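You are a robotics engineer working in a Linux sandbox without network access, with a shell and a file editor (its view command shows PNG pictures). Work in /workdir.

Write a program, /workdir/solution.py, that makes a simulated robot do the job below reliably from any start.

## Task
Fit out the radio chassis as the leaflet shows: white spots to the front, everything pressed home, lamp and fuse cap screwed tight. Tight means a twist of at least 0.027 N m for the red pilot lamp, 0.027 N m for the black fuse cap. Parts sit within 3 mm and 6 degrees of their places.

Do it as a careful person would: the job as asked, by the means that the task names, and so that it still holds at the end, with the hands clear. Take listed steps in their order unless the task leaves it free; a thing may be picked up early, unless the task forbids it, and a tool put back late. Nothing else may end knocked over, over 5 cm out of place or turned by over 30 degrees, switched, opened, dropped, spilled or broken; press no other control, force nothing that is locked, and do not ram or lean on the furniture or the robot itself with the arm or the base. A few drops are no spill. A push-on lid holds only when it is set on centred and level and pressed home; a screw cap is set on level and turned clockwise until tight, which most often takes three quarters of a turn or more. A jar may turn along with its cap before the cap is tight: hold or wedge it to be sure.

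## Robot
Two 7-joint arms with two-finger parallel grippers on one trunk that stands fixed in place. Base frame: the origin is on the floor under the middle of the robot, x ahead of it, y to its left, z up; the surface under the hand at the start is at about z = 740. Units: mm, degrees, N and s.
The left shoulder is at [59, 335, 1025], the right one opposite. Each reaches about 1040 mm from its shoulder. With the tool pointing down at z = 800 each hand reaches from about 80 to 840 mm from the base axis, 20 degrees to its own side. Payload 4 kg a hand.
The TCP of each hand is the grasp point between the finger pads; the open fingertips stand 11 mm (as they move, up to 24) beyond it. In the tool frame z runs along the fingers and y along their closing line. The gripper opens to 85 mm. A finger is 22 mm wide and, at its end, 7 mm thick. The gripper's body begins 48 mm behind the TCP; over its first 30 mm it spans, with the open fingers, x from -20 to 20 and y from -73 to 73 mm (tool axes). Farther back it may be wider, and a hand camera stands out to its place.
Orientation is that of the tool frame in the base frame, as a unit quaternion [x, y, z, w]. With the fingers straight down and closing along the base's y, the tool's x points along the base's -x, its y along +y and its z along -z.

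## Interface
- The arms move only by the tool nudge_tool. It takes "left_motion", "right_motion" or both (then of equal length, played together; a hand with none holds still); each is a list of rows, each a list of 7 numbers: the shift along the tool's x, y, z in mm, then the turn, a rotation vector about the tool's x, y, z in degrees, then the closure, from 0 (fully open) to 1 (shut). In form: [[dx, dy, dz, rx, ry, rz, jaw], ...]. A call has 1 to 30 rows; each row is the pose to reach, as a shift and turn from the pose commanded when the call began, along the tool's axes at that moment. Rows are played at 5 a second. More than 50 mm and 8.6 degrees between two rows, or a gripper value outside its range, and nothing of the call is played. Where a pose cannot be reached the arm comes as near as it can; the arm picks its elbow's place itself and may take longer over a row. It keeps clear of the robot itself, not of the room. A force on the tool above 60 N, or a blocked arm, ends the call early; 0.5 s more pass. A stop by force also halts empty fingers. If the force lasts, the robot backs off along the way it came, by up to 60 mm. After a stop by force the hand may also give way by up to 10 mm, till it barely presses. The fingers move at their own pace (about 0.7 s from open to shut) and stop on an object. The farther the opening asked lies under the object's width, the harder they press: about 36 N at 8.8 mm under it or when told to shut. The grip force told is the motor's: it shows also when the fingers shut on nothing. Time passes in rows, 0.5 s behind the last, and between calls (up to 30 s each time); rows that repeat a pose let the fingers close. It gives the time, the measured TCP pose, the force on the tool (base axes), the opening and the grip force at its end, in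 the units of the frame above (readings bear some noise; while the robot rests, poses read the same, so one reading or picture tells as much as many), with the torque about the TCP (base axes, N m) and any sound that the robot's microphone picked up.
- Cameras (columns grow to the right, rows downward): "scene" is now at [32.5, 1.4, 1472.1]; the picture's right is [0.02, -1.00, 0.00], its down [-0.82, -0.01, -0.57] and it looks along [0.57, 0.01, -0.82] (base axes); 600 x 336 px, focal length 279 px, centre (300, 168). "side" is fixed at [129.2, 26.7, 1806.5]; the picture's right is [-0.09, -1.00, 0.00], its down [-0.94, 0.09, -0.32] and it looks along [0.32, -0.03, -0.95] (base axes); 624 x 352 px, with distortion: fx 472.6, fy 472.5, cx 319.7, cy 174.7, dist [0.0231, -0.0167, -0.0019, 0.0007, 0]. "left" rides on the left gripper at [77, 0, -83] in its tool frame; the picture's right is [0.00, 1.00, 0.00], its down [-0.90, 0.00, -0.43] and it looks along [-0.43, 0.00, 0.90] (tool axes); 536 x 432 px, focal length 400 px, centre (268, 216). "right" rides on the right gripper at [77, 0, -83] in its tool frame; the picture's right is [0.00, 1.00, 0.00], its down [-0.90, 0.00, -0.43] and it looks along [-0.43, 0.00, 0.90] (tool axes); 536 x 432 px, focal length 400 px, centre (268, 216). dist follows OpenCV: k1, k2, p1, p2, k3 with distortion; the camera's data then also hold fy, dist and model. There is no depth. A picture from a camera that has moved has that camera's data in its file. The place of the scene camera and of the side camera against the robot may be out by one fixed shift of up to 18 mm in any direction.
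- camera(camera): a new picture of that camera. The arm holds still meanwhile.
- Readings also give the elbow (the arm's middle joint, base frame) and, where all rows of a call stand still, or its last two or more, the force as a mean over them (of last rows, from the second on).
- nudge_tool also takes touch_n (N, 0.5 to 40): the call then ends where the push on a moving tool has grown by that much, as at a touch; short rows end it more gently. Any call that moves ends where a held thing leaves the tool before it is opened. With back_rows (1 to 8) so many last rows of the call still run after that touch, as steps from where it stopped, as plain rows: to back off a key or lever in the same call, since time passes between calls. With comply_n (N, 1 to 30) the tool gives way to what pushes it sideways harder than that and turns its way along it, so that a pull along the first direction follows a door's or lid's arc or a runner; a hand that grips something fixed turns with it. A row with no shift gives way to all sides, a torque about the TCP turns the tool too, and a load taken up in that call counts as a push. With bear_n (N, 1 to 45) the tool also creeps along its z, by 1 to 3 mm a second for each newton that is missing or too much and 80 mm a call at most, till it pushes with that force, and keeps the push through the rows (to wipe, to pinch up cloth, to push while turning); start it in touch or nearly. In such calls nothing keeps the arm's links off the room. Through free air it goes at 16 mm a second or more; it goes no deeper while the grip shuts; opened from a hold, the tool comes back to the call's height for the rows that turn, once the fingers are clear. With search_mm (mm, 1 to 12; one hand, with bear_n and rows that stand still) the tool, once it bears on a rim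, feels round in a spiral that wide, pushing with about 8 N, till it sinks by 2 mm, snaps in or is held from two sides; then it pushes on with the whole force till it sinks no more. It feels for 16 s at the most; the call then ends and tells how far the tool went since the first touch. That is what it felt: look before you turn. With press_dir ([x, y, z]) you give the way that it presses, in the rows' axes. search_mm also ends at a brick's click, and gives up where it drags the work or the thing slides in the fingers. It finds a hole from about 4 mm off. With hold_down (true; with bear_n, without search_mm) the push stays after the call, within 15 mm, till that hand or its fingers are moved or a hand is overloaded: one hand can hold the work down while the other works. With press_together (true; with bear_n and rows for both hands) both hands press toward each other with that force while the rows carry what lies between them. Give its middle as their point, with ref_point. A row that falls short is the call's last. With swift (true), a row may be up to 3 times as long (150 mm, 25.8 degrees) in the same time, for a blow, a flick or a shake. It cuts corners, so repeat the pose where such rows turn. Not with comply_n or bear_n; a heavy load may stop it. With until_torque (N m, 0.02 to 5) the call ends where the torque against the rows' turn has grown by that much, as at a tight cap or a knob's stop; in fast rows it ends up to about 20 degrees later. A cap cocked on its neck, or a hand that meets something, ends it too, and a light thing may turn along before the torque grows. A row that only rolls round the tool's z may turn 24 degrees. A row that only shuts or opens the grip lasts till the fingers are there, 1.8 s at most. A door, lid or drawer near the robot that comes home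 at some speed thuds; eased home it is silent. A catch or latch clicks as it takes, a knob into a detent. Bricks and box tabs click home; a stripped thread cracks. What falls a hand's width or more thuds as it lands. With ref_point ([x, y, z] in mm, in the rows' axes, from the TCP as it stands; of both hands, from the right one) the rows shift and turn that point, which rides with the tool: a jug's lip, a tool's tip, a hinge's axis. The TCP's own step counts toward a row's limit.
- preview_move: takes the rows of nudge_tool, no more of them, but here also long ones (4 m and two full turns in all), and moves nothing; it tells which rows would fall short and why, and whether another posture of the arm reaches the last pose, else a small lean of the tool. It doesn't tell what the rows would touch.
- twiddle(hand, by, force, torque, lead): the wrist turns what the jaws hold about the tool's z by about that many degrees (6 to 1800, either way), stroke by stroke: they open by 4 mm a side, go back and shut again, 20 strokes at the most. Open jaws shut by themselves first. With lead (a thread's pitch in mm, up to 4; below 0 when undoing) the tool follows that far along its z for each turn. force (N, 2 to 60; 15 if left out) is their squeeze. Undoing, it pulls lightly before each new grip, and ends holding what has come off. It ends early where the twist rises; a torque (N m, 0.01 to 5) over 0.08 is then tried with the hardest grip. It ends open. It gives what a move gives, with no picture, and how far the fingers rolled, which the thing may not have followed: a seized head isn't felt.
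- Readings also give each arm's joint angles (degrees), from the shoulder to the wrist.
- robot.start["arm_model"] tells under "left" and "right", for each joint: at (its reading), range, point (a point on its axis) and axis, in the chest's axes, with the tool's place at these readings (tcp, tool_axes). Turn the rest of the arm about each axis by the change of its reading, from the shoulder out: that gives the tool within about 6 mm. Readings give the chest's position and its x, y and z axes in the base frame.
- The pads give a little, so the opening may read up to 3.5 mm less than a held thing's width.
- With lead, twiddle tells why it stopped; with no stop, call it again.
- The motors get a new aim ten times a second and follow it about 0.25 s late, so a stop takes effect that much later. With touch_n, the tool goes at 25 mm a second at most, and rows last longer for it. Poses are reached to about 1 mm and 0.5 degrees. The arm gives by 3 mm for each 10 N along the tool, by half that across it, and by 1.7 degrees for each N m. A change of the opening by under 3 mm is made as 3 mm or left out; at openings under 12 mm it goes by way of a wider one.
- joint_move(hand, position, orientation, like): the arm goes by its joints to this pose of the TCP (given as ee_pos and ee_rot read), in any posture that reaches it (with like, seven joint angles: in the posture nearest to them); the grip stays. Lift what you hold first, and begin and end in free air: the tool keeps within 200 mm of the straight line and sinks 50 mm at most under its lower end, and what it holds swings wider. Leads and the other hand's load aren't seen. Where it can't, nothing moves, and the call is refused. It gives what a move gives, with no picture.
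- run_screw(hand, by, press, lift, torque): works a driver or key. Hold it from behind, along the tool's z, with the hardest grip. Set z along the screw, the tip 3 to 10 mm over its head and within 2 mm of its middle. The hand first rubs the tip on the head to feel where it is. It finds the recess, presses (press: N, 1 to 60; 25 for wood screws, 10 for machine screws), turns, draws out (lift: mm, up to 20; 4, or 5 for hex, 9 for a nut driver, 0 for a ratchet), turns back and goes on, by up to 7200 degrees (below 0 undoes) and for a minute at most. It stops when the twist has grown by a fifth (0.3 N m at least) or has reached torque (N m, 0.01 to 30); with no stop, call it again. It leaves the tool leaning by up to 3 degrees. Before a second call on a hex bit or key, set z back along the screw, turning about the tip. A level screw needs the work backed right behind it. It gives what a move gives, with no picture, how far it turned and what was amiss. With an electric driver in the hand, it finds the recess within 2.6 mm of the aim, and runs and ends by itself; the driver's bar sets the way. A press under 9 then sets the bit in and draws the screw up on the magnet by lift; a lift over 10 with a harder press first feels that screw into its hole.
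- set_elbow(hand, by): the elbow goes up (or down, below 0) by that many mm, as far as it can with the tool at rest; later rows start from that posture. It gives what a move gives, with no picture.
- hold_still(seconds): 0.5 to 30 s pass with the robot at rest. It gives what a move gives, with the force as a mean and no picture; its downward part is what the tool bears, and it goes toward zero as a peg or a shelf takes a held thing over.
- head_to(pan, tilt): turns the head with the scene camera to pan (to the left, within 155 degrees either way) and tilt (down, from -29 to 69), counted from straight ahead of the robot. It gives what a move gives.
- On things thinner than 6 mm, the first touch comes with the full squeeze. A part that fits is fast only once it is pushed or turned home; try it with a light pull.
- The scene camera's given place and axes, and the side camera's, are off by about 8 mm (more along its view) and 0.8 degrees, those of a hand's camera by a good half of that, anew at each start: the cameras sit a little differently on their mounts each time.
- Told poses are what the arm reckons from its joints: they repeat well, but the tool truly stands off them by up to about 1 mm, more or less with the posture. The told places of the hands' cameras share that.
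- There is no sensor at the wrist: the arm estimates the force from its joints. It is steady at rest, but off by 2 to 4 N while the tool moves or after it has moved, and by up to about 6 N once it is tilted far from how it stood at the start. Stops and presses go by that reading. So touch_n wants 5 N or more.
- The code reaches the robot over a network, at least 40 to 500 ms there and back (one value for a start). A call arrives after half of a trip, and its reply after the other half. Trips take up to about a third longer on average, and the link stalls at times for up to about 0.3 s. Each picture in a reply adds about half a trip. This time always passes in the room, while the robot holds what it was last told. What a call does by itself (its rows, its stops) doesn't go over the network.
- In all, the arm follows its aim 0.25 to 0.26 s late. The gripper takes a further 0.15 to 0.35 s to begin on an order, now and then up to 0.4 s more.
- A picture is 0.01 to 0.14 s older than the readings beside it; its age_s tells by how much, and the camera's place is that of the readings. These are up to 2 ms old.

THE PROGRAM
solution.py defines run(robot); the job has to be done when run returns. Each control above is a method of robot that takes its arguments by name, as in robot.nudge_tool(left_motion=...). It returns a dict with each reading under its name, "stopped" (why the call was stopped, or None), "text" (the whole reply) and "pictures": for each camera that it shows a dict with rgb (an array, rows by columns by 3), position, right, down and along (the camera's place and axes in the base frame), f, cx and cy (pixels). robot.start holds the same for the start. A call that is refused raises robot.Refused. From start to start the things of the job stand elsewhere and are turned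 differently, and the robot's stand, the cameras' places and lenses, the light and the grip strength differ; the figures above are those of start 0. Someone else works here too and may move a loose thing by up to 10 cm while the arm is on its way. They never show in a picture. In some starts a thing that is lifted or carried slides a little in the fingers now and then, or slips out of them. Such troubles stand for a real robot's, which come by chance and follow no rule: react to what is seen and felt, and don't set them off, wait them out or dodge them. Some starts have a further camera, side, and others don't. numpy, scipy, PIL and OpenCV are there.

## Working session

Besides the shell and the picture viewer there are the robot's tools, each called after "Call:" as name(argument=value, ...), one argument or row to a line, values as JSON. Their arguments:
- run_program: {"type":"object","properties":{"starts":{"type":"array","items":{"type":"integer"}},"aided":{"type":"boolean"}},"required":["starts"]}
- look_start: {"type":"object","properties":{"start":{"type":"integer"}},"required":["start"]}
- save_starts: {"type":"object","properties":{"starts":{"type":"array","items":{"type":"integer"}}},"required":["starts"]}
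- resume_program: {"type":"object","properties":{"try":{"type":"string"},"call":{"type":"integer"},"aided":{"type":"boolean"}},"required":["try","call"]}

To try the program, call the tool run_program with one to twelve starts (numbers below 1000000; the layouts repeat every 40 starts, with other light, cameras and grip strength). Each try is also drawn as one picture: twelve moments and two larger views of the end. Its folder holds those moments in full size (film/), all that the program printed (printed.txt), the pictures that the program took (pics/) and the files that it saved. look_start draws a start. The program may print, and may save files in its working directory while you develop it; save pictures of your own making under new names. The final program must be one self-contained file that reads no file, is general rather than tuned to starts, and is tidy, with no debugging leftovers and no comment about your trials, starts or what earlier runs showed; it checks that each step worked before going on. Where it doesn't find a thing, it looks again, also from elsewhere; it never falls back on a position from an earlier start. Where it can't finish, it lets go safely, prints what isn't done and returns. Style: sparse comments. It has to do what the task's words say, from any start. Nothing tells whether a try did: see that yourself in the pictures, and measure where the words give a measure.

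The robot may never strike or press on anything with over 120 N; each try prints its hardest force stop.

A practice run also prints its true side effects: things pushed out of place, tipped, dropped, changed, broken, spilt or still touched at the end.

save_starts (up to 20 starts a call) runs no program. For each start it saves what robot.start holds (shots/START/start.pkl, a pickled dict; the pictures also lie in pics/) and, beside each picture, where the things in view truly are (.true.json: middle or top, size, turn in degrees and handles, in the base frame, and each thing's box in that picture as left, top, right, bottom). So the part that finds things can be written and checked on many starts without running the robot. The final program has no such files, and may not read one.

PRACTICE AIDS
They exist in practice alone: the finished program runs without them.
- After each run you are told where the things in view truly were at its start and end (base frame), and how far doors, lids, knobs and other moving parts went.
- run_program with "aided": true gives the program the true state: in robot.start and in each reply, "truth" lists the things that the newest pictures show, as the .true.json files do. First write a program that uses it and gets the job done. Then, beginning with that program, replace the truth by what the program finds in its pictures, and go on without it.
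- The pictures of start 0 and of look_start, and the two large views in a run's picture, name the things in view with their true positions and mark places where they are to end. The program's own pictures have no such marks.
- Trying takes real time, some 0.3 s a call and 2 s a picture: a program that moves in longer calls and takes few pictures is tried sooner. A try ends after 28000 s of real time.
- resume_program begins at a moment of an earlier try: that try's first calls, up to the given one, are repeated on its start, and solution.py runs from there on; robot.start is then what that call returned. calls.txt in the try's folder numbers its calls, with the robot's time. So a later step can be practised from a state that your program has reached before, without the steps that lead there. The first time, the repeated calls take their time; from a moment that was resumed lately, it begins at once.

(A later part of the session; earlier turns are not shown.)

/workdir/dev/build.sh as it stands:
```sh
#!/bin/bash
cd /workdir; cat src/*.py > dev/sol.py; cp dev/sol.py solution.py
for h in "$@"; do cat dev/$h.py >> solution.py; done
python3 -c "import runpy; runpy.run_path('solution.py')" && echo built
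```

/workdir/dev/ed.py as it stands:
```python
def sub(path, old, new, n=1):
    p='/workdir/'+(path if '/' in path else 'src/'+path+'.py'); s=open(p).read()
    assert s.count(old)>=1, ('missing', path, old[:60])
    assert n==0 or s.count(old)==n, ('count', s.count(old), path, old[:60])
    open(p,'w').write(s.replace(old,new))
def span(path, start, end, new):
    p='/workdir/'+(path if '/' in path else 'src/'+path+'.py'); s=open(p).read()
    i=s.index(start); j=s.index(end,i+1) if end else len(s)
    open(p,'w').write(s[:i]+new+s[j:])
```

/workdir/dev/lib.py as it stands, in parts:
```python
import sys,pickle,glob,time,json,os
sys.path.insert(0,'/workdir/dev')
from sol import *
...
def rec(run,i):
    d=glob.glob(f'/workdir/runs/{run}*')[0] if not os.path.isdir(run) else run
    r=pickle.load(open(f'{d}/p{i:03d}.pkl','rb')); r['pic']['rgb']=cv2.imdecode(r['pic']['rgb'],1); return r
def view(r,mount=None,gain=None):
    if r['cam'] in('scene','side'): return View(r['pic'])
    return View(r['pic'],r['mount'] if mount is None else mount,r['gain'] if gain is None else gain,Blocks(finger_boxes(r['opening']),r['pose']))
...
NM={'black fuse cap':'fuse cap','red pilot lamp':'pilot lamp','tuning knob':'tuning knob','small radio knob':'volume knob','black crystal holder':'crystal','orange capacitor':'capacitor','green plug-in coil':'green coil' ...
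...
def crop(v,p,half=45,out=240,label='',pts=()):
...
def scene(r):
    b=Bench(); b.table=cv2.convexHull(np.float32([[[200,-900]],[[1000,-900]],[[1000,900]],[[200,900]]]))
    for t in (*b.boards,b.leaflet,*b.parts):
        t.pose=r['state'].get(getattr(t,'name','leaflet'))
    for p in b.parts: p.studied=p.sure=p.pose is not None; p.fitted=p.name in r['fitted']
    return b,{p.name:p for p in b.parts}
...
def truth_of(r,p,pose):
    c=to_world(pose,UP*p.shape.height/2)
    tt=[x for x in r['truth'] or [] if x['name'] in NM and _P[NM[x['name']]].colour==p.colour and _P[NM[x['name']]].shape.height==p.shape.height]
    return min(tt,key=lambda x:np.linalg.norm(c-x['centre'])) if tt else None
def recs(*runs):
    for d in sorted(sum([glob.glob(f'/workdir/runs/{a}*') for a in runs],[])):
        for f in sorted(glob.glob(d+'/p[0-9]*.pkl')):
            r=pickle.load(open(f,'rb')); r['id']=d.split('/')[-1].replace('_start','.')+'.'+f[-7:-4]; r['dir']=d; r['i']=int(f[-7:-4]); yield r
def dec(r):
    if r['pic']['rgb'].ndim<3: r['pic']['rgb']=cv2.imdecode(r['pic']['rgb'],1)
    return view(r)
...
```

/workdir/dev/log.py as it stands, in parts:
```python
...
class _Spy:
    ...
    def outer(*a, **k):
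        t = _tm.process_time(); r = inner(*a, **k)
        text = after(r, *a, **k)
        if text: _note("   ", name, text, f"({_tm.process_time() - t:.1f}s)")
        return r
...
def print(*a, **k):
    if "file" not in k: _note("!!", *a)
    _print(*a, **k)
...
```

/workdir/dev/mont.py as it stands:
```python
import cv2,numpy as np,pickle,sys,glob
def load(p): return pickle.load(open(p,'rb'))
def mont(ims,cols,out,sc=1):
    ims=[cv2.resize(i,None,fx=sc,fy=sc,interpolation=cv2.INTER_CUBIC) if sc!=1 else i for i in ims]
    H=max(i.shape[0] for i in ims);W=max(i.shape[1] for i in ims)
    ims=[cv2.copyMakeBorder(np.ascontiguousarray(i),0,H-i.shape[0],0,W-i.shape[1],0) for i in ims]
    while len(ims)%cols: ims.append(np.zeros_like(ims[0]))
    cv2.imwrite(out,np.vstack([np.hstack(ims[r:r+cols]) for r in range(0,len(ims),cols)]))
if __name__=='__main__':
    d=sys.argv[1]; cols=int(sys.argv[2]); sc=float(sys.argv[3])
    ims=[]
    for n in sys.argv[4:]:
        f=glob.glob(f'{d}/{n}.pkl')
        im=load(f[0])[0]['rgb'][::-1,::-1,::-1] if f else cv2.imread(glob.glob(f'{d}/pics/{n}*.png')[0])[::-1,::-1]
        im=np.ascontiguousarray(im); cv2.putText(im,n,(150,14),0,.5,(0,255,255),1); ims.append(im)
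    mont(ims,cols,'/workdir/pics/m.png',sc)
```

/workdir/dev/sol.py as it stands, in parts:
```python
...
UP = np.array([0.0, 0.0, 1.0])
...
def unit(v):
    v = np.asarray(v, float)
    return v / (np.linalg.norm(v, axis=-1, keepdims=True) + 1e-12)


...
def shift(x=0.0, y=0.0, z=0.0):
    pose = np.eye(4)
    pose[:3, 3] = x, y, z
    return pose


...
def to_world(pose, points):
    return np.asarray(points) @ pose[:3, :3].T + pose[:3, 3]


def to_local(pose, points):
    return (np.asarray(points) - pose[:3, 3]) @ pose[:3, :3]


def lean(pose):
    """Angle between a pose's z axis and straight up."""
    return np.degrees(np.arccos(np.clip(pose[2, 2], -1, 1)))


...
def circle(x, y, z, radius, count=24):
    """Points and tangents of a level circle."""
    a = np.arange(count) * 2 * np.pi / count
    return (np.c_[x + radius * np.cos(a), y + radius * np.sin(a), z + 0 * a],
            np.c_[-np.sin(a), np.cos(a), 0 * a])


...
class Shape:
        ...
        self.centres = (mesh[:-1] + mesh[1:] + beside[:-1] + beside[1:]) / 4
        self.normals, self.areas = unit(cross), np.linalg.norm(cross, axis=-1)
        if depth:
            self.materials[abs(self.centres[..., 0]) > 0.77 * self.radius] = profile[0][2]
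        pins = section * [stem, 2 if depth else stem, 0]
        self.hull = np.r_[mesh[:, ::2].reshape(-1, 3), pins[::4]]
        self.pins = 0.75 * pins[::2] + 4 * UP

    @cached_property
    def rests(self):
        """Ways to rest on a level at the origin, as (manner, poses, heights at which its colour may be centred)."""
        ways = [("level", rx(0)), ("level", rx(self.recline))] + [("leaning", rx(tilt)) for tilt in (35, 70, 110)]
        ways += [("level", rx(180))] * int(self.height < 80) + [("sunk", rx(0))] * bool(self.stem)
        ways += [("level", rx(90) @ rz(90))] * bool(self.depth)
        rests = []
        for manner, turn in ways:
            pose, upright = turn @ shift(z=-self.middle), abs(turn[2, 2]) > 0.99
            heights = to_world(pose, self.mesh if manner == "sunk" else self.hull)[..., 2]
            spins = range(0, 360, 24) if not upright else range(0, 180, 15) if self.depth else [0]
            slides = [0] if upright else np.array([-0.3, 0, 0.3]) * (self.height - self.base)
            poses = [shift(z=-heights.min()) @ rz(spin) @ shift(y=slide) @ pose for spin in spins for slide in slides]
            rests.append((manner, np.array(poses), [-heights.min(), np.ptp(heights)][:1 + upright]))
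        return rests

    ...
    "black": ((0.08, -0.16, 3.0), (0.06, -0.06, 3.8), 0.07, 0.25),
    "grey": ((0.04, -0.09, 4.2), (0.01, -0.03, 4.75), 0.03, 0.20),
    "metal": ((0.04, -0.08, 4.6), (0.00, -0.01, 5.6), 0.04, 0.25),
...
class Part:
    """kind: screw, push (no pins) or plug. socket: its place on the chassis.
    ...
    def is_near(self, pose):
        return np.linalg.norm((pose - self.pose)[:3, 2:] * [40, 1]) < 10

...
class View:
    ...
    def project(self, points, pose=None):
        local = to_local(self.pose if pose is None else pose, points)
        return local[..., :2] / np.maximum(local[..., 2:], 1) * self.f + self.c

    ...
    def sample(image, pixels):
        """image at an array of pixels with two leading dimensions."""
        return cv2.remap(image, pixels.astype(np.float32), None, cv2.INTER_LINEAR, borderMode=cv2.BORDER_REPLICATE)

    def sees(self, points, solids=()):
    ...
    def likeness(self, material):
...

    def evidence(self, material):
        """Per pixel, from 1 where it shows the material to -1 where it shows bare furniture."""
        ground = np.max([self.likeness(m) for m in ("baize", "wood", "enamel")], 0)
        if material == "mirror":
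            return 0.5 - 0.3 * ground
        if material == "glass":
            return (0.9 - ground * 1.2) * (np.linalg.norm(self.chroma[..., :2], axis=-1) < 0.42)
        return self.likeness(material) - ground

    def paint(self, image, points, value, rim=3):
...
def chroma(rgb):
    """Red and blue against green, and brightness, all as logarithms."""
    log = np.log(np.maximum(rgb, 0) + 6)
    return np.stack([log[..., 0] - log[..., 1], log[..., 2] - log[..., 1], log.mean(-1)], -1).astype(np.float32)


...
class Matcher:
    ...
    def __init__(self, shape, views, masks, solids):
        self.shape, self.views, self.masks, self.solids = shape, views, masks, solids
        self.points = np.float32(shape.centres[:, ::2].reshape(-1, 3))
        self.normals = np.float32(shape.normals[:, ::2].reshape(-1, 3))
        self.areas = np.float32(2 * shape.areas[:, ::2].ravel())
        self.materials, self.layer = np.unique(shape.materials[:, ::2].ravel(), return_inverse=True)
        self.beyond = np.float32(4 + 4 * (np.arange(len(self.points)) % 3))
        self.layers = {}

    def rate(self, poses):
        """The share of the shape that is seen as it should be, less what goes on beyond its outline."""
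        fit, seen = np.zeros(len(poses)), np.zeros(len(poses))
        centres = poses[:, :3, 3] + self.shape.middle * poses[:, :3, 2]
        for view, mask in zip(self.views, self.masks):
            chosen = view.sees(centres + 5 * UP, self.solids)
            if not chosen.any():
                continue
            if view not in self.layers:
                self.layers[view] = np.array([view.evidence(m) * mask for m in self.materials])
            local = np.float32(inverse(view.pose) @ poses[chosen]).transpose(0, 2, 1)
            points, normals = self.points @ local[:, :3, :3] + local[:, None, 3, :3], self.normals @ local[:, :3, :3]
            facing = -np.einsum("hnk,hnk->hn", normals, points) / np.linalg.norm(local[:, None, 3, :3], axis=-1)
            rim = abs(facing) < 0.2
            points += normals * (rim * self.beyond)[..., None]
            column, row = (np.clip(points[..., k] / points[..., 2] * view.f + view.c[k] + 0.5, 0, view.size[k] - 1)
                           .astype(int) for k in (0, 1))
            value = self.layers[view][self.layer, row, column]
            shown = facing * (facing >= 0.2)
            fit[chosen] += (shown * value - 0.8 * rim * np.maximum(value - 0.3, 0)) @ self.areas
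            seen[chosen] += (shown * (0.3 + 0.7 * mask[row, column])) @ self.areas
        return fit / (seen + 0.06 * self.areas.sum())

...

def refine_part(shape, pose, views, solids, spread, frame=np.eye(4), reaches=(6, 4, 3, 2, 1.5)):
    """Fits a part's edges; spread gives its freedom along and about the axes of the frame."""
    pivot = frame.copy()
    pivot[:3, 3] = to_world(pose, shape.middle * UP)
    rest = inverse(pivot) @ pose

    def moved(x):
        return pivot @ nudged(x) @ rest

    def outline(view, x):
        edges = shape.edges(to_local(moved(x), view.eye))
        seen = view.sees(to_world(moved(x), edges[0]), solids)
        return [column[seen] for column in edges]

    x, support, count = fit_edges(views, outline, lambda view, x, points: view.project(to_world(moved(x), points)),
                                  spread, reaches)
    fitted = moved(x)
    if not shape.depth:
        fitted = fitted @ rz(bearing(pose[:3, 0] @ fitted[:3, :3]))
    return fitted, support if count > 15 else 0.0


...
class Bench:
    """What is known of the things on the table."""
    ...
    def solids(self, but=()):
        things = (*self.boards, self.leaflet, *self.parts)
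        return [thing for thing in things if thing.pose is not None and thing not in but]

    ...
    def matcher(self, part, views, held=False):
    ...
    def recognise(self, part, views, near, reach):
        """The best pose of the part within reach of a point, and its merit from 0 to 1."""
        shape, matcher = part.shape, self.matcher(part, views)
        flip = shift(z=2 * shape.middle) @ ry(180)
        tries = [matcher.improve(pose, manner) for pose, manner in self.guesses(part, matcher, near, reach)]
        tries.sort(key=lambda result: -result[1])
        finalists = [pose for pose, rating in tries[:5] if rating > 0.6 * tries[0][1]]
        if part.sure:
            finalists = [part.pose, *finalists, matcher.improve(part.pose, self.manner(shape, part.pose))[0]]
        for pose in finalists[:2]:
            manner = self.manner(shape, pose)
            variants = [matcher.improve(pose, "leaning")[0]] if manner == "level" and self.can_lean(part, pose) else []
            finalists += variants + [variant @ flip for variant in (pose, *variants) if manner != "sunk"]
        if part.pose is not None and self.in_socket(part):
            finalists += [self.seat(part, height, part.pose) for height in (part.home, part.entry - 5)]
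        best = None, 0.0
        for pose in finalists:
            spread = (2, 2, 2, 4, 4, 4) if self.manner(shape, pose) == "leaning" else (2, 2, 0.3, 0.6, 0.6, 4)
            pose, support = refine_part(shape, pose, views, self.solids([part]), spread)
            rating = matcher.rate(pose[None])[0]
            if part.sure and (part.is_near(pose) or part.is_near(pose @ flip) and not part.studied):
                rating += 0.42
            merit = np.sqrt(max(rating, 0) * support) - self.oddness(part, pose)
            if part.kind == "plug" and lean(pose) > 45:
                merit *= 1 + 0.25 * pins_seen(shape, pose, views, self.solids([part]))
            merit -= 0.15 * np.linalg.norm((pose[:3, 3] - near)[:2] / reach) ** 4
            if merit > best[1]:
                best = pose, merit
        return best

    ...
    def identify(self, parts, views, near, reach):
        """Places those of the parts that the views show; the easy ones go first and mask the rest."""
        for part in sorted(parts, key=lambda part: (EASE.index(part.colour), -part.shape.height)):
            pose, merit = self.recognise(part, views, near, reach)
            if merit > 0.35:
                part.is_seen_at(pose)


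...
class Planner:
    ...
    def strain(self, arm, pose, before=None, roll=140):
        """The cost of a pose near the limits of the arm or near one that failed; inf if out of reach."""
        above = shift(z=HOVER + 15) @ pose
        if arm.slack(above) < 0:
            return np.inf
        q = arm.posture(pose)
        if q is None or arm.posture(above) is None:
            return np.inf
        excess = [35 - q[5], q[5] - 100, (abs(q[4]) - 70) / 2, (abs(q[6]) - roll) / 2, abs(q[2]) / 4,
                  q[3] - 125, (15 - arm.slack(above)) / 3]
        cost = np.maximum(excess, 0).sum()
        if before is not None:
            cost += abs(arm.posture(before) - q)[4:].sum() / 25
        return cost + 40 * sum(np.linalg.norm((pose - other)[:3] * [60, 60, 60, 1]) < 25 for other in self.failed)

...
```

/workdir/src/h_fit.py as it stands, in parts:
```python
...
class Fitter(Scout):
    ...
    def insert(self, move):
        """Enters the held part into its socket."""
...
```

```bash
cd /workdir && cat > dev/t_col.py <<'E'
"""t_col.py partname RUN... : chroma of the part in the sweep views, vs wood"""
from lib import *
name=sys.argv[1]; I=[]
for d in sorted(sum([glob.glob(f'/workdir/runs/{a}*') for a in sys.argv[2:]],[])):
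    B=pickle.load(open(d+'/bench.pkl','rb')); b=Bench()
    for t,P in zip((*b.boards,b.leaflet,*b.parts),B['poses']): t.pose=P
    p=[q for q in b.parts if q.name==name][0]; rs=[rec(d,i) for i in (19,20,21)]; V=[view(r) for r in rs]
    x=[x for x in rs[0]['truth'] if NM.get(x['name'])==name][0]; p.pose=shift(*x['centre'][:2],759)
    pose,sup=refine_part(p.shape,p.pose,V,b.solids([p]),(2,2,.3,.6,.6,4))
    top=np.median(np.concatenate([v.sample(v.chroma,v.project(to_world(pose,circle(0,0,18,12)[0]))[None])[0] for v in V]),0)
    wood=np.median(np.concatenate([v.sample(v.chroma,v.project(to_world(pose,circle(0,0,0,36)[0]))[None])[0] for v in V]),0)
    print(d[-3:],'top',top,'wood',wood,'gain',rs[0]['gain'],'rate %.2f sup %.2f'%(b.matcher(p,V).rate(pose[None])[0],sup))
    I.append(crop(V[0],p.centre,70,200,d[-3:]))
mont(I,6,'/workdir/pics/m.png',1)
E
python3 dev/t_col.py "tuning knob" 015 017; n=$(grep -n "stopped on its way" runs/017_start199/log.txt | head -1 | cut -d: -f1); sed -n "$((n-8)),+8p" runs/017_start199/log.txt | cut -c1-220
```

```text
124 top [ 0.07 -0.23  5.33] wood [ 0.13 -0.27  5.18] gain [1.03 1.05 1.08] rate 0.47 sup 0.79
129 top [ 0.09 -0.25  5.18] wood [ 0.14 -0.3   4.99] gain [0.9  0.92 0.94] rate 0.25 sup 0.76
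133 top [ 0.07 -0.23  5.19] wood [ 0.12 -0.27  5.07] gain [1.03 1.   0.99] rate 0.49 sup 0.72
142 top [ 0.07 -0.24  5.17] wood [ 0.12 -0.29  5.  ] gain [1.05 1.04 1.04] rate 0.41 sup 0.67
153 top [ 0.08 -0.23  5.27] wood [ 0.13 -0.27  5.12] gain [1.07 1.02 0.99] rate 0.43 sup 0.82
156 top [ 0.09 -0.25  5.19] wood [ 0.14 -0.3   5.03] gain [1.08 1.03 1.01] rate 0.27 sup 0.83
166 top [ 0.08 -0.26  5.1 ] wood [ 0.13 -0.31  4.96] gain [0.95 0.97 1.  ] rate 0.30 sup 0.78
167 top [ 0.08 -0.24  5.22] wood [ 0.14 -0.29  5.06] gain [1.1  1.11 1.1 ] rate 0.38 sup 0.81
172 top [ 0.09 -0.26  5.1 ] wood [ 0.15 -0.31  4.95] gain [1.12 1.1  1.08] rate 0.09 sup 0.86
174 top [ 0.09 -0.27  5.15] wood [ 0.15 -0.31  4.98] gain [1.29 1.28 1.23] rate 0.07 sup 0.83
176 top [ 0.07 -0.23  5.29] wood [ 0.12 -0.29  5.13] gain [1.11 1.16 1.2 ] rate 0.56 sup 0.85
182 top [ 0.08 -0.25  5.19] wood [ 0.13 -0.29  5.02] gain [1.17 1.15 1.1 ] rate 0.28 sup 0.87
183 top [ 0.09 -0.26  5.04] wood [ 0.14 -0.31  4.91] gain [1.   0.98 0.96] rate 0.16 sup 0.86
184 top [ 0.09 -0.24  5.24] wood [ 0.14 -0.29  5.11] gain [1.08 1.07 1.1 ] rate 0.33 sup 0.77
187 top [ 0.08 -0.24  5.16] wood [ 0.13 -0.28  5.02] gain [1.07 1.02 0.98] rate 0.29 sup 0.64
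190 top [ 0.08 -0.25  5.11] wood [ 0.13 -0.29  4.96] gain [0.84 0.84 0.83] rate 0.27 sup 0.84
196 top [ 0.08 -0.24  5.15] wood [ 0.13 -0.29  4.98] gain [0.96 0.95 0.92] rate 0.34 sup 0.79
199 top [ 0.08 -0.25  5.18] wood [ 0.14 -0.3   5.02] gain [1.03 1.08 1.09] rate 0.34 sup 0.77
#90 t=299 r nudge18  p=377.7,-620.8,1008.9 a=0,-0,-175 w=0.0 F=1,-0,1 q=-1,27,63,92,-25,76,-107   
#91 t=304 l nudge21  p=355.3,188.6,1009.7 a=0,0,9 w=49.2 F=0,1,-1 q=11,6,-16,108,2,67,-36   
#92 t=308 l nudge21  p=332.0,-241.8,1008.0 a=0,0,-162 w=49.2 F=2,0,-1 q=53,55,-47,35,37,98,84   
#93 t=312 l nudge8  p=328.4,-303.5,833.0 a=0,0,173 w=49.2 F=0,0,-1 q=53,78,-76,35,72,93,100   
#94 PIC26 left
    recognise tuning knob n=1 merit=0.71 at=[ 325. -303.  759.] lean=0 err=[ 0.   0.4 -0.1] tilt=0/0 yaw=-7/-88.0 (0.1s)
#95 t=313 l nudge1  p=328.2,-302.5,832.5 a=0,0,173 w=49.2 F=0,0,-1 q=53,77,-76,36,72,93,100   
#96 t=316 l nudge2 {'touch_n': 9} p=328.5,-302.5,782.1 a=0,0,173 w=49.2 F=0,-1,-0 q=52,81,-74,39,72,88,98   
!! tuning knob: the hand was stopped on its way down
```

View /workdir/pics/m.png

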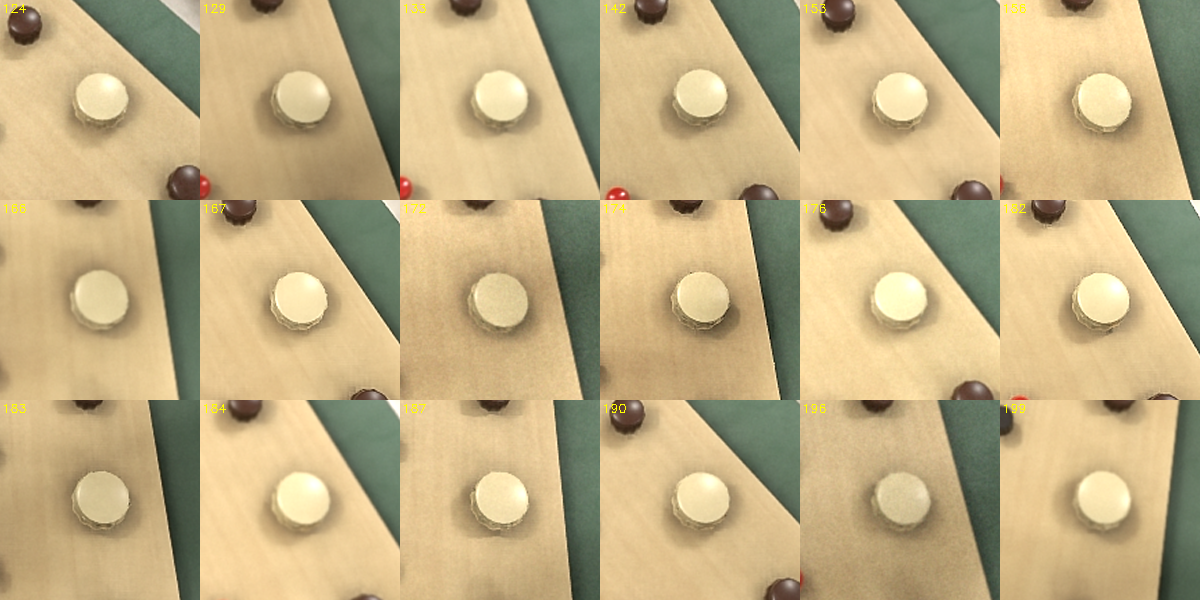

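```bash
cd /workdir && python3 - <<'E'
import sys; sys.path.insert(0,'/workdir/dev')
from ed import *
sub('c_view','''        return self.likeness(material) - ground
''','''        if material == "cream":
            paler_than_wood = 0.386 - cv2.GaussianBlur(self.chroma @ np.float32([1, 0, 0.0545]), (0, 0), 1.2)
            return np.where(self.likeness(material) > 0.2, np.clip(paler_than_wood / 0.015, -0.3, 1), -ground)
        return self.likeness(material) - ground
''')
E
dev/build.sh log; python3 dev/t_col.py "tuning knob" 015 017 | sed -E 's/ top.*rate//' | tr '\n' ';'; grep "plan tuning" runs/017_start199/log.txt | cut -c1-170
cat > dev/t_cross.py <<'E'
import re,glob,numpy as np
R=[]
for f in glob.glob('/workdir/runs/01[5-9]*/log.txt'):
    for l in open(f):
        m=re.match(r'#(\d+) t=\d+ ([lr]) .*p=(\S+) a=(\S+) .*q=(\S+)',l)
        if m:
            s=1 if m[2]=='l' else -1; p=np.array(m[3].split(','),float); q=np.array(m[5].split(','),float)
            b=np.degrees(np.arctan2(335-s*p[1],p[0]-59))
            if b>50 and p[2]<860: R.append((round(b),f[-11:-8],m[1],m[2],m[3],m[4],m[5]))
seen=set()
for r in sorted(R):
    if (r[0]//2,r[1]) not in seen: seen.add((r[0]//2,r[1])); print(*r)
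E
python3 dev/t_cross.py
```

```text
built
124 0.70 sup 0.79;129 0.71 sup 0.76;133 0.79 sup 0.72;142 0.81 sup 0.67;153 0.72 sup 0.82;156 0.69 sup 0.83;166 0.84 sup 0.78;167 0.74 sup 0.81;172 0.64 sup 0.86;174 0.52 sup 0.83;176 0.82 sup 0.85;182 0.75 sup 0.87;183 0.80 sup 0.86;184 0.65 sup 0.77;187 0.76 sup 0.64;190 0.78 sup 0.84;196 0.79 sup 0.79;199 0.78 sup 0.77;    plan tuning knob FIT left cost=8 w=37/49 tips=[0. 0. 3.] from [ 325. -304.  785.][ -0.   0. 173.] to [365. 158. 824.][   0.    0. -149.] (0.2s)
    plan tuning knob FIT left cost=8 w=37/49 tips=[-0. -0.  3.] from [ 325. -303.  785.][ -0.  -0. -67.] to [365. 158. 824.][ -0.   0. -29.] (0.2s)
50 199 157 r 365.5,31.9,842.7 -7,2,76 82,49,55,92,-37,67,57
51 133 419 l 454.0,-152.2,851.2 0,-0,-80 50,52,-3,60,3,67,27
52 153 253 l 477.2,-199.4,850.1 -0,-0,1 52,60,1,44,-1,76,-53
53 187 230 l 399.4,-114.3,850.7 -0,-0,1 56,44,6,78,-5,58,-50
53 199 227 l 369.3,-82.0,848.3 0,-0,1 70,41,28,89,-22,55,-36
63 187 126 l 349.7,-224.6,835.8 0,0,-67 67,54,12,61,-10,67,10
65 199 125 l 322.5,-223.3,836.1 0,-0,-25 58,53,-16,64,14,65,-48
66 187 107 l 347.2,-305.8,834.4 0,-0,-116 66,67,2,32,-2,82,51
67 199 111 l 324.6,-302.9,834.2 -0,-0,-67 60,66,-26,37,24,80,-9
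```

```bash
cd /workdir && python3 - <<'E'
import sys; sys.path.insert(0,'/workdir/dev')
from ed import *
sub('f_plan','q[3] - 125, (15','q[3] - 125, 2 * (q[0] - 56), (15')
E
cat > dev/t_insp.py <<'E'
from lib import *
import re
I=[]
for d in sorted(sum([glob.glob(f'/workdir/runs/{a}*') for a in sys.argv[1:]],[])):
    rs=[r for r in recs(d.split('/')[-1]) if len(r['fitted'])==17][:3]
    if len(rs)<3: continue
    V=[dec(r) for r in rs]; b,P=scene(rs[0]); out=[]
    for p in b.parts:
        solids=b.solids([p]); ends=to_world(p.pose,np.outer([p.shape.middle,p.shape.height],UP)); vs=[v for v in V if v.sees(ends+5*UP,solids).all()]
        if not vs: out.append('-'); continue
        pose,s=refine_part(p.shape,p.pose,vs,solids,(1.5,1.5,.5,1,1,2),reaches=(4,2,1.5)); out.append('%.0f/%.0f'%(b.matcher(p,vs,held=True).rate(pose[None])[0]*100,s*100))
    print(d[-3:],' '.join(out))
    if d[-3:] in('183','176','187','167','196','190'): I+=[crop(v,P['clear valve'].centre,60,200,d[-3:]) for v in V[:2]]
mont(I,6,'/workdir/pics/m.png',1)
E
python3 dev/t_insp.py 015 017
```

```text
124 76/77 36/70 73/87 66/51 66/53 43/76 56/65 - - - - - - 32/62 32/60 44/62 49/73
129 75/74 63/58 66/79 64/51 64/56 32/68 38/75 - - - - - - 16/54 33/62 39/59 60/73
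133 68/82 57/69 60/79 52/52 57/58 52/72 28/48 - - - - - - 13/65 35/56 49/65 50/72
153 65/71 59/72 65/86 56/51 61/61 43/72 40/75 - - - - - - 13/60 32/68 48/64 53/80
167 77/81 61/72 62/85 60/57 65/62 32/68 39/75 - - - - - - 7/60 22/64 44/65 47/68
172 74/83 63/67 66/88 63/52 65/65 50/77 45/82 - - - - - - 19/68 38/62 47/75 56/77
176 76/85 63/71 68/83 63/53 65/51 43/70 58/74 - - - - - - 1/40 19/50 50/52 57/62
182 69/82 55/78 59/88 53/62 54/66 55/66 32/71 - - - - - - 21/58 25/66 38/70 48/65
183 75/76 66/73 56/85 59/57 61/57 50/68 48/76 - - - - - - 4/36 39/59 39/60 52/67
184 77/79 35/70 75/86 65/48 65/62 51/67 66/60 - - - - - - 35/49 36/56 49/62 49/74
187 73/72 62/74 67/73 62/48 62/53 40/61 25/77 - - - - - - 13/40 20/44 40/55 57/71
190 77/84 45/69 71/92 66/52 62/59 44/78 48/77 - - - - - - 37/59 37/59 46/72 59/73
196 75/69 53/71 65/81 70/62 70/57 42/65 58/79 - - - - - - 44/60 38/66 49/76 59/81
199 75/87 55/68 65/84 63/52 64/62 32/73 52/72 - - - - - - 11/61 24/66 49/66 48/72
```

View /workdir/pics/m.png

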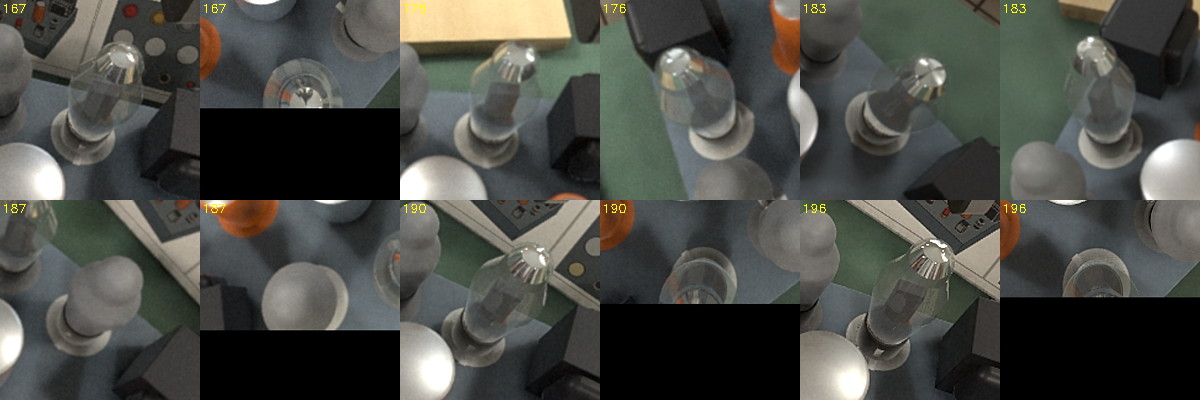

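```bash
cd /workdir && awk '/PIC/{p=$2} /(recognise|plan|is_gone|!!) (grey|clear)/{print p, $0}' runs/017_start187/log.txt | sed -E 's/ +/ /g; s/recognise //; s/ valve//; s/ \([0-9.]+s\)//' | cut -c1-130 | head -26
```

```text
PIC12 grey n=6 merit=0.62 at=[579. 347. 754.] lean=85 T?
PIC12 clear n=6 merit=0.31 at=[181. 268. 753.] lean=85 T?
PIC26 clear n=5 merit=0.51 at=[512. 235. 746.] lean=0 T?
PIC73 clear n=1 merit=0.59 at=[512. 235. 746.] lean=0 T?
PIC73 plan clear FIT left cost=13 w=40/52 tips=[-0. -0. 63.] from [512. 235. 832.][ -0. -0. -150.] to [531. -49. 867.][ 0. 0. -149
PIC74 clear n=1 merit=0.56 at=[512. 235. 746.] lean=0 T?
PIC77 grey n=2 merit=0.77 at=[578. 346. 754.] lean=86 T?
PIC77 plan grey DRAG left cost=7 w=0/44 tips=[-0. 0. 59.] from [581. 288. 782.][ 0. -0. 93.] to [603. 289. 782.][ 0. -0. 93.]
PIC78 grey n=1 merit=0.69 at=[579. 347. 754.] lean=85 T?
PIC81 grey n=3 merit=0.48 at=[588. 349. 754.] lean=85 T?
PIC83 grey n=2 merit=0.72 at=[587. 348. 753.] lean=85 T?
PIC83 plan grey STAND left cost=112 w=38/50 tips=[ 0. -5. 61.] from [601. 269. 766.][ 55. 10. 100.] to [517. 297. 827.][-6. 29. 11
PIC84 grey n=1 merit=0.63 at=[588. 349. 753.] lean=85 T?
PIC85 !! grey: it did not go all the way down
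PIC89 grey n=3 merit=0.51 at=[590. 349. 754.] lean=86 T?
PIC91 grey n=2 merit=0.74 at=[590. 349. 754.] lean=86 T?
PIC91 plan grey STAND left cost=112 w=38/50 tips=[ 0. -5. 61.] from [603. 269. 766.][ 55. 9. 100.] to [517. 300. 827.][-15. 26. 31
PIC92 grey n=1 merit=0.62 at=[591. 350. 754.] lean=86 T?
PIC94 grey n=1 merit=0.46 at=[512. 297. 746.] lean=0 T?
PIC95 grey n=1 merit=0.55 at=[508. 302. 746.] lean=0 T?
PIC96 grey n=1 merit=0.45 at=[511. 297. 746.] lean=0 T?
PIC97 grey n=1 merit=0.50 at=[515. 302. 746.] lean=0 T?
PIC98 grey n=1 merit=0.43 at=[512. 296. 746.] lean=0 T?
PIC99 grey n=1 merit=0.51 at=[506. 296. 746.] lean=0 T?
PIC99 !! grey: its white spot is not to be seen
PIC100 grey n=1 merit=0.47 at=[512. 297. 746.] lean=0 T?
```

```bash
cd /workdir && python3 - <<'E'
import sys; sys.path.insert(0,'/workdir/dev')
from lib import *
I=[]
run='017_start187'
for i in (7,9,11):
    v=view(rec(run,i)); I+=[crop(v,(512,235,790),70,240,i),crop(v,(580,290,760),70,240,i)]
for i in (73,74): I.append(crop(view(rec(run,i)),(512,235,790),60,240,i))
for i in (76,77,78): I.append(crop(view(rec(run,i)),(580,290,760),70,240,i))
for i in (94,95,96,97): I.append(crop(view(rec(run,i)),(512,297,790),60,240,i))
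mont(I,5,'/workdir/pics/m.png',1)
E
cat dev/t_find.py
```

```text
from lib import *
for run in [r for r in RUNS if len(sys.argv)<2 or r[-2:] in sys.argv[1:]]:
    b,V,T=survey(run); P={p.name:p for p in b.parts}; t=time.time(); line=run[-2:]+str(to_local(b.leaflet.pose,b.chassis.pose[:3,3])[:2].round())
    for i in [*range(7,13),*range(23,26)]: b.add_table(V[i])
    b.identify([p for p in b.parts if p.kind=='plug'],[V[i] for i in range(7,13)],b.rack.pose[:3,3],400)
    b.identify([p for p in b.parts if p.kind!='plug'],[V[i] for i in range(23,26)],b.tray.pose[:3,3],260)
    for p in b.parts:
        if p.pose is None: line+=f' {p.name}:NONE'; continue
        c=to_world(p.pose,UP*p.shape.height/2)
        tt=[(np.linalg.norm(c-x['centre']),abs(lean(p.pose)-x['tilt'])) for x in T if x['name'] in NM and P[NM[x['name']]].shape is p.shape]
        e=min(tt) if tt else (0,0)
        if e[0]>2.5 or e[1]>6: line+=f" {p.name}[{e[0]:.0f},{e[1]:.0f}]"
    print(line,round(time.time()-t,1))
    pickle.dump(dict(poses=[t.pose for t in (*b.boards,b.leaflet,*b.parts)],table=b.table),open(run+'/bench.pkl','wb'))
```

View /workdir/pics/m.png

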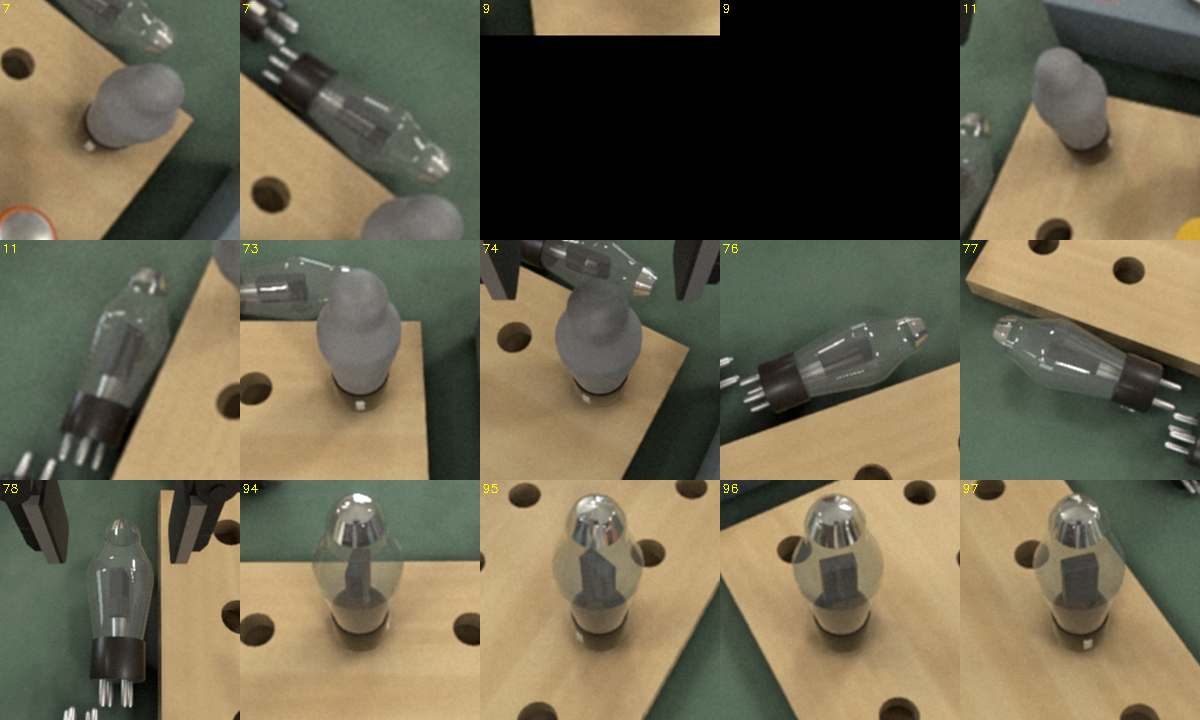

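```bash
cd /workdir && cat >> dev/lib.py <<'E'
def dirs(*runs): return sorted(sum([glob.glob(f'/workdir/runs/{a}*') for a in runs],[]))
def bench_of(d):
    B=pickle.load(open(d+'/bench.pkl','rb')); b=Bench(); b.table=B['table']
    for t,P in zip((*b.boards,b.leaflet,*b.parts),B['poses']): t.pose=P
    for p in b.parts: p.sure=p.pose is not None
    return b,{p.name:p for p in b.parts}
E
cat > dev/t_grey.py <<'E'
from lib import *
for d in dirs('015','017'):
    b,P=bench_of(d); V=[view(rec(d,i)) for i in range(7,13)]; g,c=P['grey valve'],P['clear valve']
    if d.endswith('187'): g.pose,c.pose=c.pose,g.pose
    line=d[-3:]
    for p in (g,c):
        if p.pose is None: continue
        s=p.shape; ch=[]; tex=[]
        for v in V:
            L=cv2.GaussianBlur(v.chroma[...,2],(0,0),.7); T=abs(L-cv2.medianBlur(L,5)); T2=abs(L-cv2.GaussianBlur(L,(0,0),1.5))
            e=to_local(p.pose,v.eye); m=((unit(e-s.centres)*s.normals).sum(-1)>.65)&(s.centres[...,2]>42); pts=to_world(p.pose,s.centres[m]); ok=v.sees(pts,b.solids([p]))
            if ok.mean()<.8: continue
            u=v.project(pts[ok])[None]; ch.append(v.sample(v.chroma,u)[0]); tex.append(v.sample(T2,u).mean())
        ch=np.concatenate(ch); line+=f' | {lean(p.pose):2.0f} {np.median(ch,0)} tex {min(tex)*100:.1f}-{max(tex)*100:.1f} rate {b.matcher(p,V).rate(p.pose[None])[0]:.2f}'
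    print(line)
E
python3 dev/t_grey.py
```

```text
124 |  1 [-0.01 -0.02  4.81] tex 0.4-0.7 rate 0.49 |  1 [ 0.   -0.07  4.85] tex 3.1-3.6 rate 0.45
129 | 86 [ 0.02 -0.04  4.65] tex 0.7-0.9 rate 0.72 |  1 [ 0.03 -0.1   4.67] tex 3.7-5.1 rate 0.41
133 |  1 [ 0.02 -0.04  4.6 ] tex 0.4-0.8 rate 0.64 | 85 [-0.02 -0.09  4.34] tex 2.6-4.2 rate 0.67
142 | 86 [ 0.01 -0.04  4.7 ] tex 0.5-1.1 rate 0.71 |  1 [ 0.02 -0.09  4.74] tex 3.7-5.3 rate 0.44
153 |  0 [-0.   -0.03  4.75] tex 0.4-0.7 rate 0.50 |  1 [ 0.01 -0.09  4.79] tex 3.6-4.7 rate 0.41
156 |  1 [ 0.02 -0.04  4.65] tex 0.4-0.9 rate 0.58 | 85 [-0.03 -0.09  4.4 ] tex 2.4-3.9 rate 0.69
166 |  1 [ 0.   -0.03  4.69] tex 0.4-0.8 rate 0.54 | 87 [-0.05 -0.08  4.44] tex 2.2-4.0 rate 0.58
167 |  1 [ 0.01 -0.03  4.76] tex 0.5-0.7 rate 0.56 |  1 [ 0.02 -0.08  4.88] tex 3.0-3.9 rate 0.40
172 |  0 [ 0.01 -0.03  4.6 ] tex 0.3-0.6 rate 0.61 |  1 [ 0.02 -0.1   4.7 ] tex 3.3-4.8 rate 0.44
174 |  0 [ 0.01 -0.04  4.61] tex 0.4-1.0 rate 0.60 |  1 [ 0.02 -0.1   4.67] tex 3.4-4.7 rate 0.45
176 | 86 [-0.01 -0.02  4.77] tex 0.5-0.6 rate 0.65 | 85 [-0.06 -0.08  4.46] tex 1.5-2.7 rate 0.54
182 | 86 [ 0.02 -0.03  4.7 ] tex 0.8-0.8 rate 0.76 |  1 [ 0.03 -0.1   4.71] tex 3.9-4.4 rate 0.46
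183 |  1 [ 0.01 -0.03  4.61] tex 0.4-0.6 rate 0.57 |  1 [ 0.02 -0.1   4.68] tex 3.8-4.6 rate 0.48
184 |  1 [ 0.01 -0.04  4.67] tex 0.5-0.7 rate 0.58 |  1 [ 0.02 -0.1   4.76] tex 3.0-4.1 rate 0.35
187 |  0 [ 0.02 -0.03  4.62] tex 0.6-0.8 rate 0.53 | 85 [-0.03 -0.09  4.38] tex 2.6-2.8 rate 0.66
190 |  1 [ 0.   -0.02  4.73] tex 0.5-0.6 rate 0.57 | 85 [-0.05 -0.08  4.48] tex 2.5-3.8 rate 0.59
196 |  1 [ 0.03 -0.05  4.66] tex 0.5-0.7 rate 0.55 | 85 [-0.02 -0.11  4.37] tex 3.0-4.4 rate 0.71
199 | 85 [ 0.02 -0.04  4.62] tex 0.6-0.6 rate 0.58 | 87 [-0.03 -0.09  4.39] tex 3.2-4.6 rate 0.67
```

```bash
cd /workdir && python3 - <<'E'
import sys; sys.path.insert(0,'/workdir/dev')
from ed import *
sub('c_view','''    def evidence(self, material):''','''    @cached_property
    def detail(self):
        """Per pixel, how much fine pattern there is beyond the camera's grain; 1 and more is plenty."""
        sharp = cv2.GaussianBlur(self.chroma[..., 2], (0, 0), 0.7)
        pattern = cv2.blur(abs(sharp - cv2.GaussianBlur(sharp, (0, 0), 1.5)), (3, 3))
        return (pattern - np.percentile(pattern, 30)) / 0.02

    def evidence(self, material):''')
sub('c_view','''            return (0.9 - ground * 1.2) * (np.linalg.norm(self.chroma[..., :2], axis=-1) < 0.42)
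''','''            colourless = np.linalg.norm(self.chroma[..., :2], axis=-1) < 0.42
            return (0.9 - ground * (1.2 - np.clip(self.detail, 0, 0.8))) * colourless
''')
sub('a_model','"grey": ((0.04, -0.09, 4.2), (0.01, -0.03, 4.75), 0.03, 0.20)','"grey": ((0.04, -0.08, 4.2), (0.00, -0.02, 4.8), 0.03, 0.20)')
sub('d_find','''def refine_part(''','''def bulb_detail(shape, pose, views, solids):
    """The pattern seen in a valve's bulb: a coated one is smooth, a clear one shows glints and its inside."""
    found = []
    for view in views:
        facing = (unit(to_local(pose, view.eye) - shape.centres) * shape.normals).sum(-1)
        bulb = to_world(pose, shape.centres[(facing > 0.65) & (shape.centres[..., 2] > 42)])
        seen = view.sees(bulb, solids)
        if seen.sum() > 0.6 * len(bulb):
            found.append(view.sample(view.detail, view.project(bulb[None, seen])).mean())
    return np.median(found) if found else np.nan


def refine_part(''')
sub('e_bench','''            merit -= 0.15 * np''','''            if part.name in ("clear valve", "grey valve"):
                detail = bulb_detail(shape, pose, views, self.solids([part]))
                merit *= 0.4 if (detail > 0.45 if part.colour == "grey" else detail < 0.35) else 1
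            merit -= 0.15 * np''')
E
dev/build.sh log; cat > dev/t_grey.py <<'E'
from lib import *
for d in dirs('015','017'):
    b,P=bench_of(d); V=[view(rec(d,i)) for i in range(7,13)]; g,c=P['grey valve'],P['clear valve']
    if d.endswith('187'): g.pose,c.pose=c.pose,g.pose
    line=d[-3:]; close={g.name:[],c.name:[]}
    for r in recs(d.split('/')[-1]):
        if r['i']<22 or r.get('load') or d.endswith('187'): continue
        b2,Q=scene(r)
        for n in close:
            p=Q[n]
            if p.pose is not None and not p.fitted and np.linalg.norm(to_local(r['pose'],p.centre)[:2])<45 and to_local(r['pose'],p.centre)[2]<170: close[n].append(bulb_detail(p.shape,p.pose,[dec(r)],b2.solids([p])))
    for p in (g,c):
        line+=f' | {bulb_detail(p.shape,p.pose,V,b.solids([p])):.2f} r{b.matcher(p,V).rate(p.pose[None])[0]:.2f} {np.round(close[p.name],1)[:9]}'
    print(line.replace('0.','.'))
E
python3 dev/t_grey.py; python3 dev/t_insp.py 015 017 | awk '{print $1,$15,$16}' | tr '\n' ';'
```

```text
built
124 | .17 r.50 [.1 .1] | 1.60 r.40 [1.6 1.3]
129 | .17 r.73 [.  .  .  .1 .1 .1] | 2.05 r.38 [1.6 1.8]
133 | .14 r.64 [.1 .1] | 1.31 r.73 [1.  1.1 .7 1.8 1.2 1.5 1.2 1.3 1.3]
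142 | .28 r.72 [] | 2.15 r.44 []
153 | .18 r.51 [.1 .1] | 1.92 r.40 [1.8 2. ]
156 | .20 r.57 [] | 1.38 r.75 []
166 | .15 r.54 [.1 .1] | 1.41 r.68 [1.2 .9 1.  .9 .9 1.  .9 1.  .9]
167 | .07 r.56 [.1 .1] | 1.61 r.37 [1.7 1.3 1.5 1.4 1.1 1.3 1.7 1.4]
172 | .09 r.61 [.1 .1] | 1.91 r.38 [1.6 1.6 2.  1.7 1.7 1.6 1.7 1.5 1.9]
174 | .09 r.60 [] | 1.93 r.41 []
176 | .06 r.67 [.  .  .  .  .  .  .1 . ] | .90 r.63 [.7 .7 .6 .6 .8 .8 1.6 1.2 1.3]
182 | .14 r.77 [.  .1 .  .  .  .1 .2 .  .1] | 1.86 r.42 [1.7 1.1 1.5 1.1 1.9]
183 | .16 r.57 [.  .1] | 1.92 r.49 [1.6 1.1 1.5 1.1 1.6 2.  1.9 1.7 1.9]
184 | .07 r.57 [.1 .1] | 1.56 r.33 [1.2 .9]
187 | .16 r.53 [] | 1.14 r.70 []
190 | .09 r.58 [.  .1] | 1.30 r.68 [1.  1.  .3 1.  .8 .8 1.5 1.4 1.1]
196 | .14 r.53 [.1 .1] | 1.50 r.77 [1.1 1.2 2.1 2.6 .7 1.2 1.4 1.  1.9]
199 | .19 r.59 [.  .1 .  .  .  .1 .  .  .1] | 1.67 r.73 [1.3 1.1 .5 1.8 1.3 1.  1.8 1.7]
124 32/62 32/60;129 9/54 32/62;133 6/65 35/56;153 10/60 33/67;167 -1/60 21/64;172 12/68 41/62;176 -6/40 19/52;182 13/58 21/66;183 -1/36 37/59;184 31/49 37/56;187 3/40 20/44;190 34/59 38/59;196 40/60 37/66;199 2/61 24/67;
```

```bash
cd /workdir && python3 - <<'E'
import sys; sys.path.insert(0,'/workdir/dev')
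from ed import *
sub('d_find','''        self.layers = {}
''','''        self.overrun = np.where(self.materials == "glass", 0.25, 0.8)[self.layer]
        self.layers = {}
''')
sub('d_find','0.8 * rim * np','self.overrun * rim * np')
sub('e_bench','detail < 0.35)','detail < 0.25)')
E
dev/build.sh log; cat > dev/t_survey.py <<'E'
from lib import *
for d in dirs(*sys.argv[1:]):
    b,P=bench_of(d); R=[rec(d,i) for i in (*range(7,13),19,20,21)]; V=[view(r) for r in R]; old={p.name:p.pose for p in b.parts}; r={'truth':sum([r['truth'] or [] for r in R],[])}
    for p in b.parts: p.pose=None; p.sure=False
    M={}; rc=b.recognise
    def spy(p,*a):
        o=rc(p,*a); M[p.name]=o[1]; return o
    b.recognise=spy
    b.identify([p for p in b.parts if p.kind=='plug'],V[:6],b.rack.pose[:3,3],400)
    b.identify([p for p in b.parts if p.kind!='plug'],V[6:],b.tray.pose[:3,3],260)
    line=d[-3:]+' '+' '.join('%2.0f'%(M[p.name]*100) for p in b.parts)
    for p in b.parts:
        if p.pose is None: line+=f' {p.name}:NONE'; continue
        x=truth_of(r,p,p.pose); c=to_world(p.pose,UP*p.shape.height/2)
        if x:
            e=np.linalg.norm(c-x['centre']),abs(lean(p.pose)-x['tilt'])
            if e[0]>2.5 or e[1]>6: line+=f" {p.name}[{e[0]:.0f},{e[1]:.0f}]"
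        elif old[p.name] is not None and not p.is_near(old[p.name]): line+=f' {p.name}:CHANGED'
    g=Part('clear valve',P['clear valve'].shape,'black','plug',(55,66),period=360); line+=' ghost %.2f'%rc(g,V[:6],b.rack.pose[:3,3],400)[1]
    print(line,flush=True)
E
python3 dev/t_insp.py 015 017 | awk '{print $1,$15}' | tr '\n' ';' & python3 dev/t_survey.py 015 017; wait
```

```text
built
124 51/62;129 46/54;133 39/65;153 43/60;167 41/60;172 48/68;176 31/40;182 47/58;183 37/36;184 53/49;187 43/40;190 55/59;196 58/60;199 43/61;124 60 77 80 71 66 103 79 101 76 67 71 64 58 55 63 97 68 gold valve[3,0] ghost 0.26
129 63 84 80 71 69 102 87 98 78 88 65 63 61 54 89 102 70 green coil[3,0] ghost 0.34
133 60 83 81 71 65 79 76 89 94 82 68 64 63 48 72 70 107 clear valve:CHANGED ghost 0.25
142 64 77 79 73 64 80 79 81 102 94 66 65 58 55 84 67 67 pilot lamp[3,0] tone knob[3,0] yellow coil[3,1] green coil[3,1] ghost 0.30
153 66 82 81 73 69 95 82 79 80 92 67 65 59 57 64 105 71 ghost 0.32
156 70 91 81 69 67 70 76 86 73 71 74 65 64 73 69 70 103 blue coil[3,0] ghost 0.29
166 62 86 88 68 61 83 72 100 102 77 66 65 59 81 68 106 99 ghost 0.29
167 69 85 82 74 70 81 35 81 99 76 66 63 61 41 66 98 68 crystal:NONE blue coil[3,1] clear valve:CHANGED ghost 0.42
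172 66 84 79 73 69 82 87 74 79 74 70 65 63 57 71 94 98 can over the yellow coil[3,0] ghost 0.28
174 72 84 71 77 74 81 82 74 77 73 71 70 68 58 70 70 102 ghost 0.38
176 62 74 90 73 67 98 77 73 96 72 66 63 61 68 92 75 101 tone knob[3,0] ghost 0.31
182 71 90 85 75 74 83 70 76 100 93 73 67 63 56 93 72 74 ghost 0.30
183 70 89 88 76 70 102 71 101 77 74 73 71 65 49 67 68 64 capacitor[3,1] ghost 0.24
184 63 78 76 70 69 99 66 97 76 93 66 65 65 41 66 99 94 crystal[4,13] clear valve:CHANGED ghost 0.30
187 64 82 76 64 68 69 76 81 71 78 61 60 59 72 56 90 83 green coil[3,0] clear valve:CHANGED grey valve:CHANGED ghost 0.31
190 71 82 88 72 70 81 88 99 98 76 69 68 67 76 67 69 70 ghost 0.28
196 63 81 85 70 68 73 82 88 78 73 69 67 65 80 67 67 96 capacitor[3,4] red valve[3,0] ghost 0.30
199 63 76 83 70 66 74 39 79 74 77 65 64 64 80 86 68 102 ghost 0.22
```

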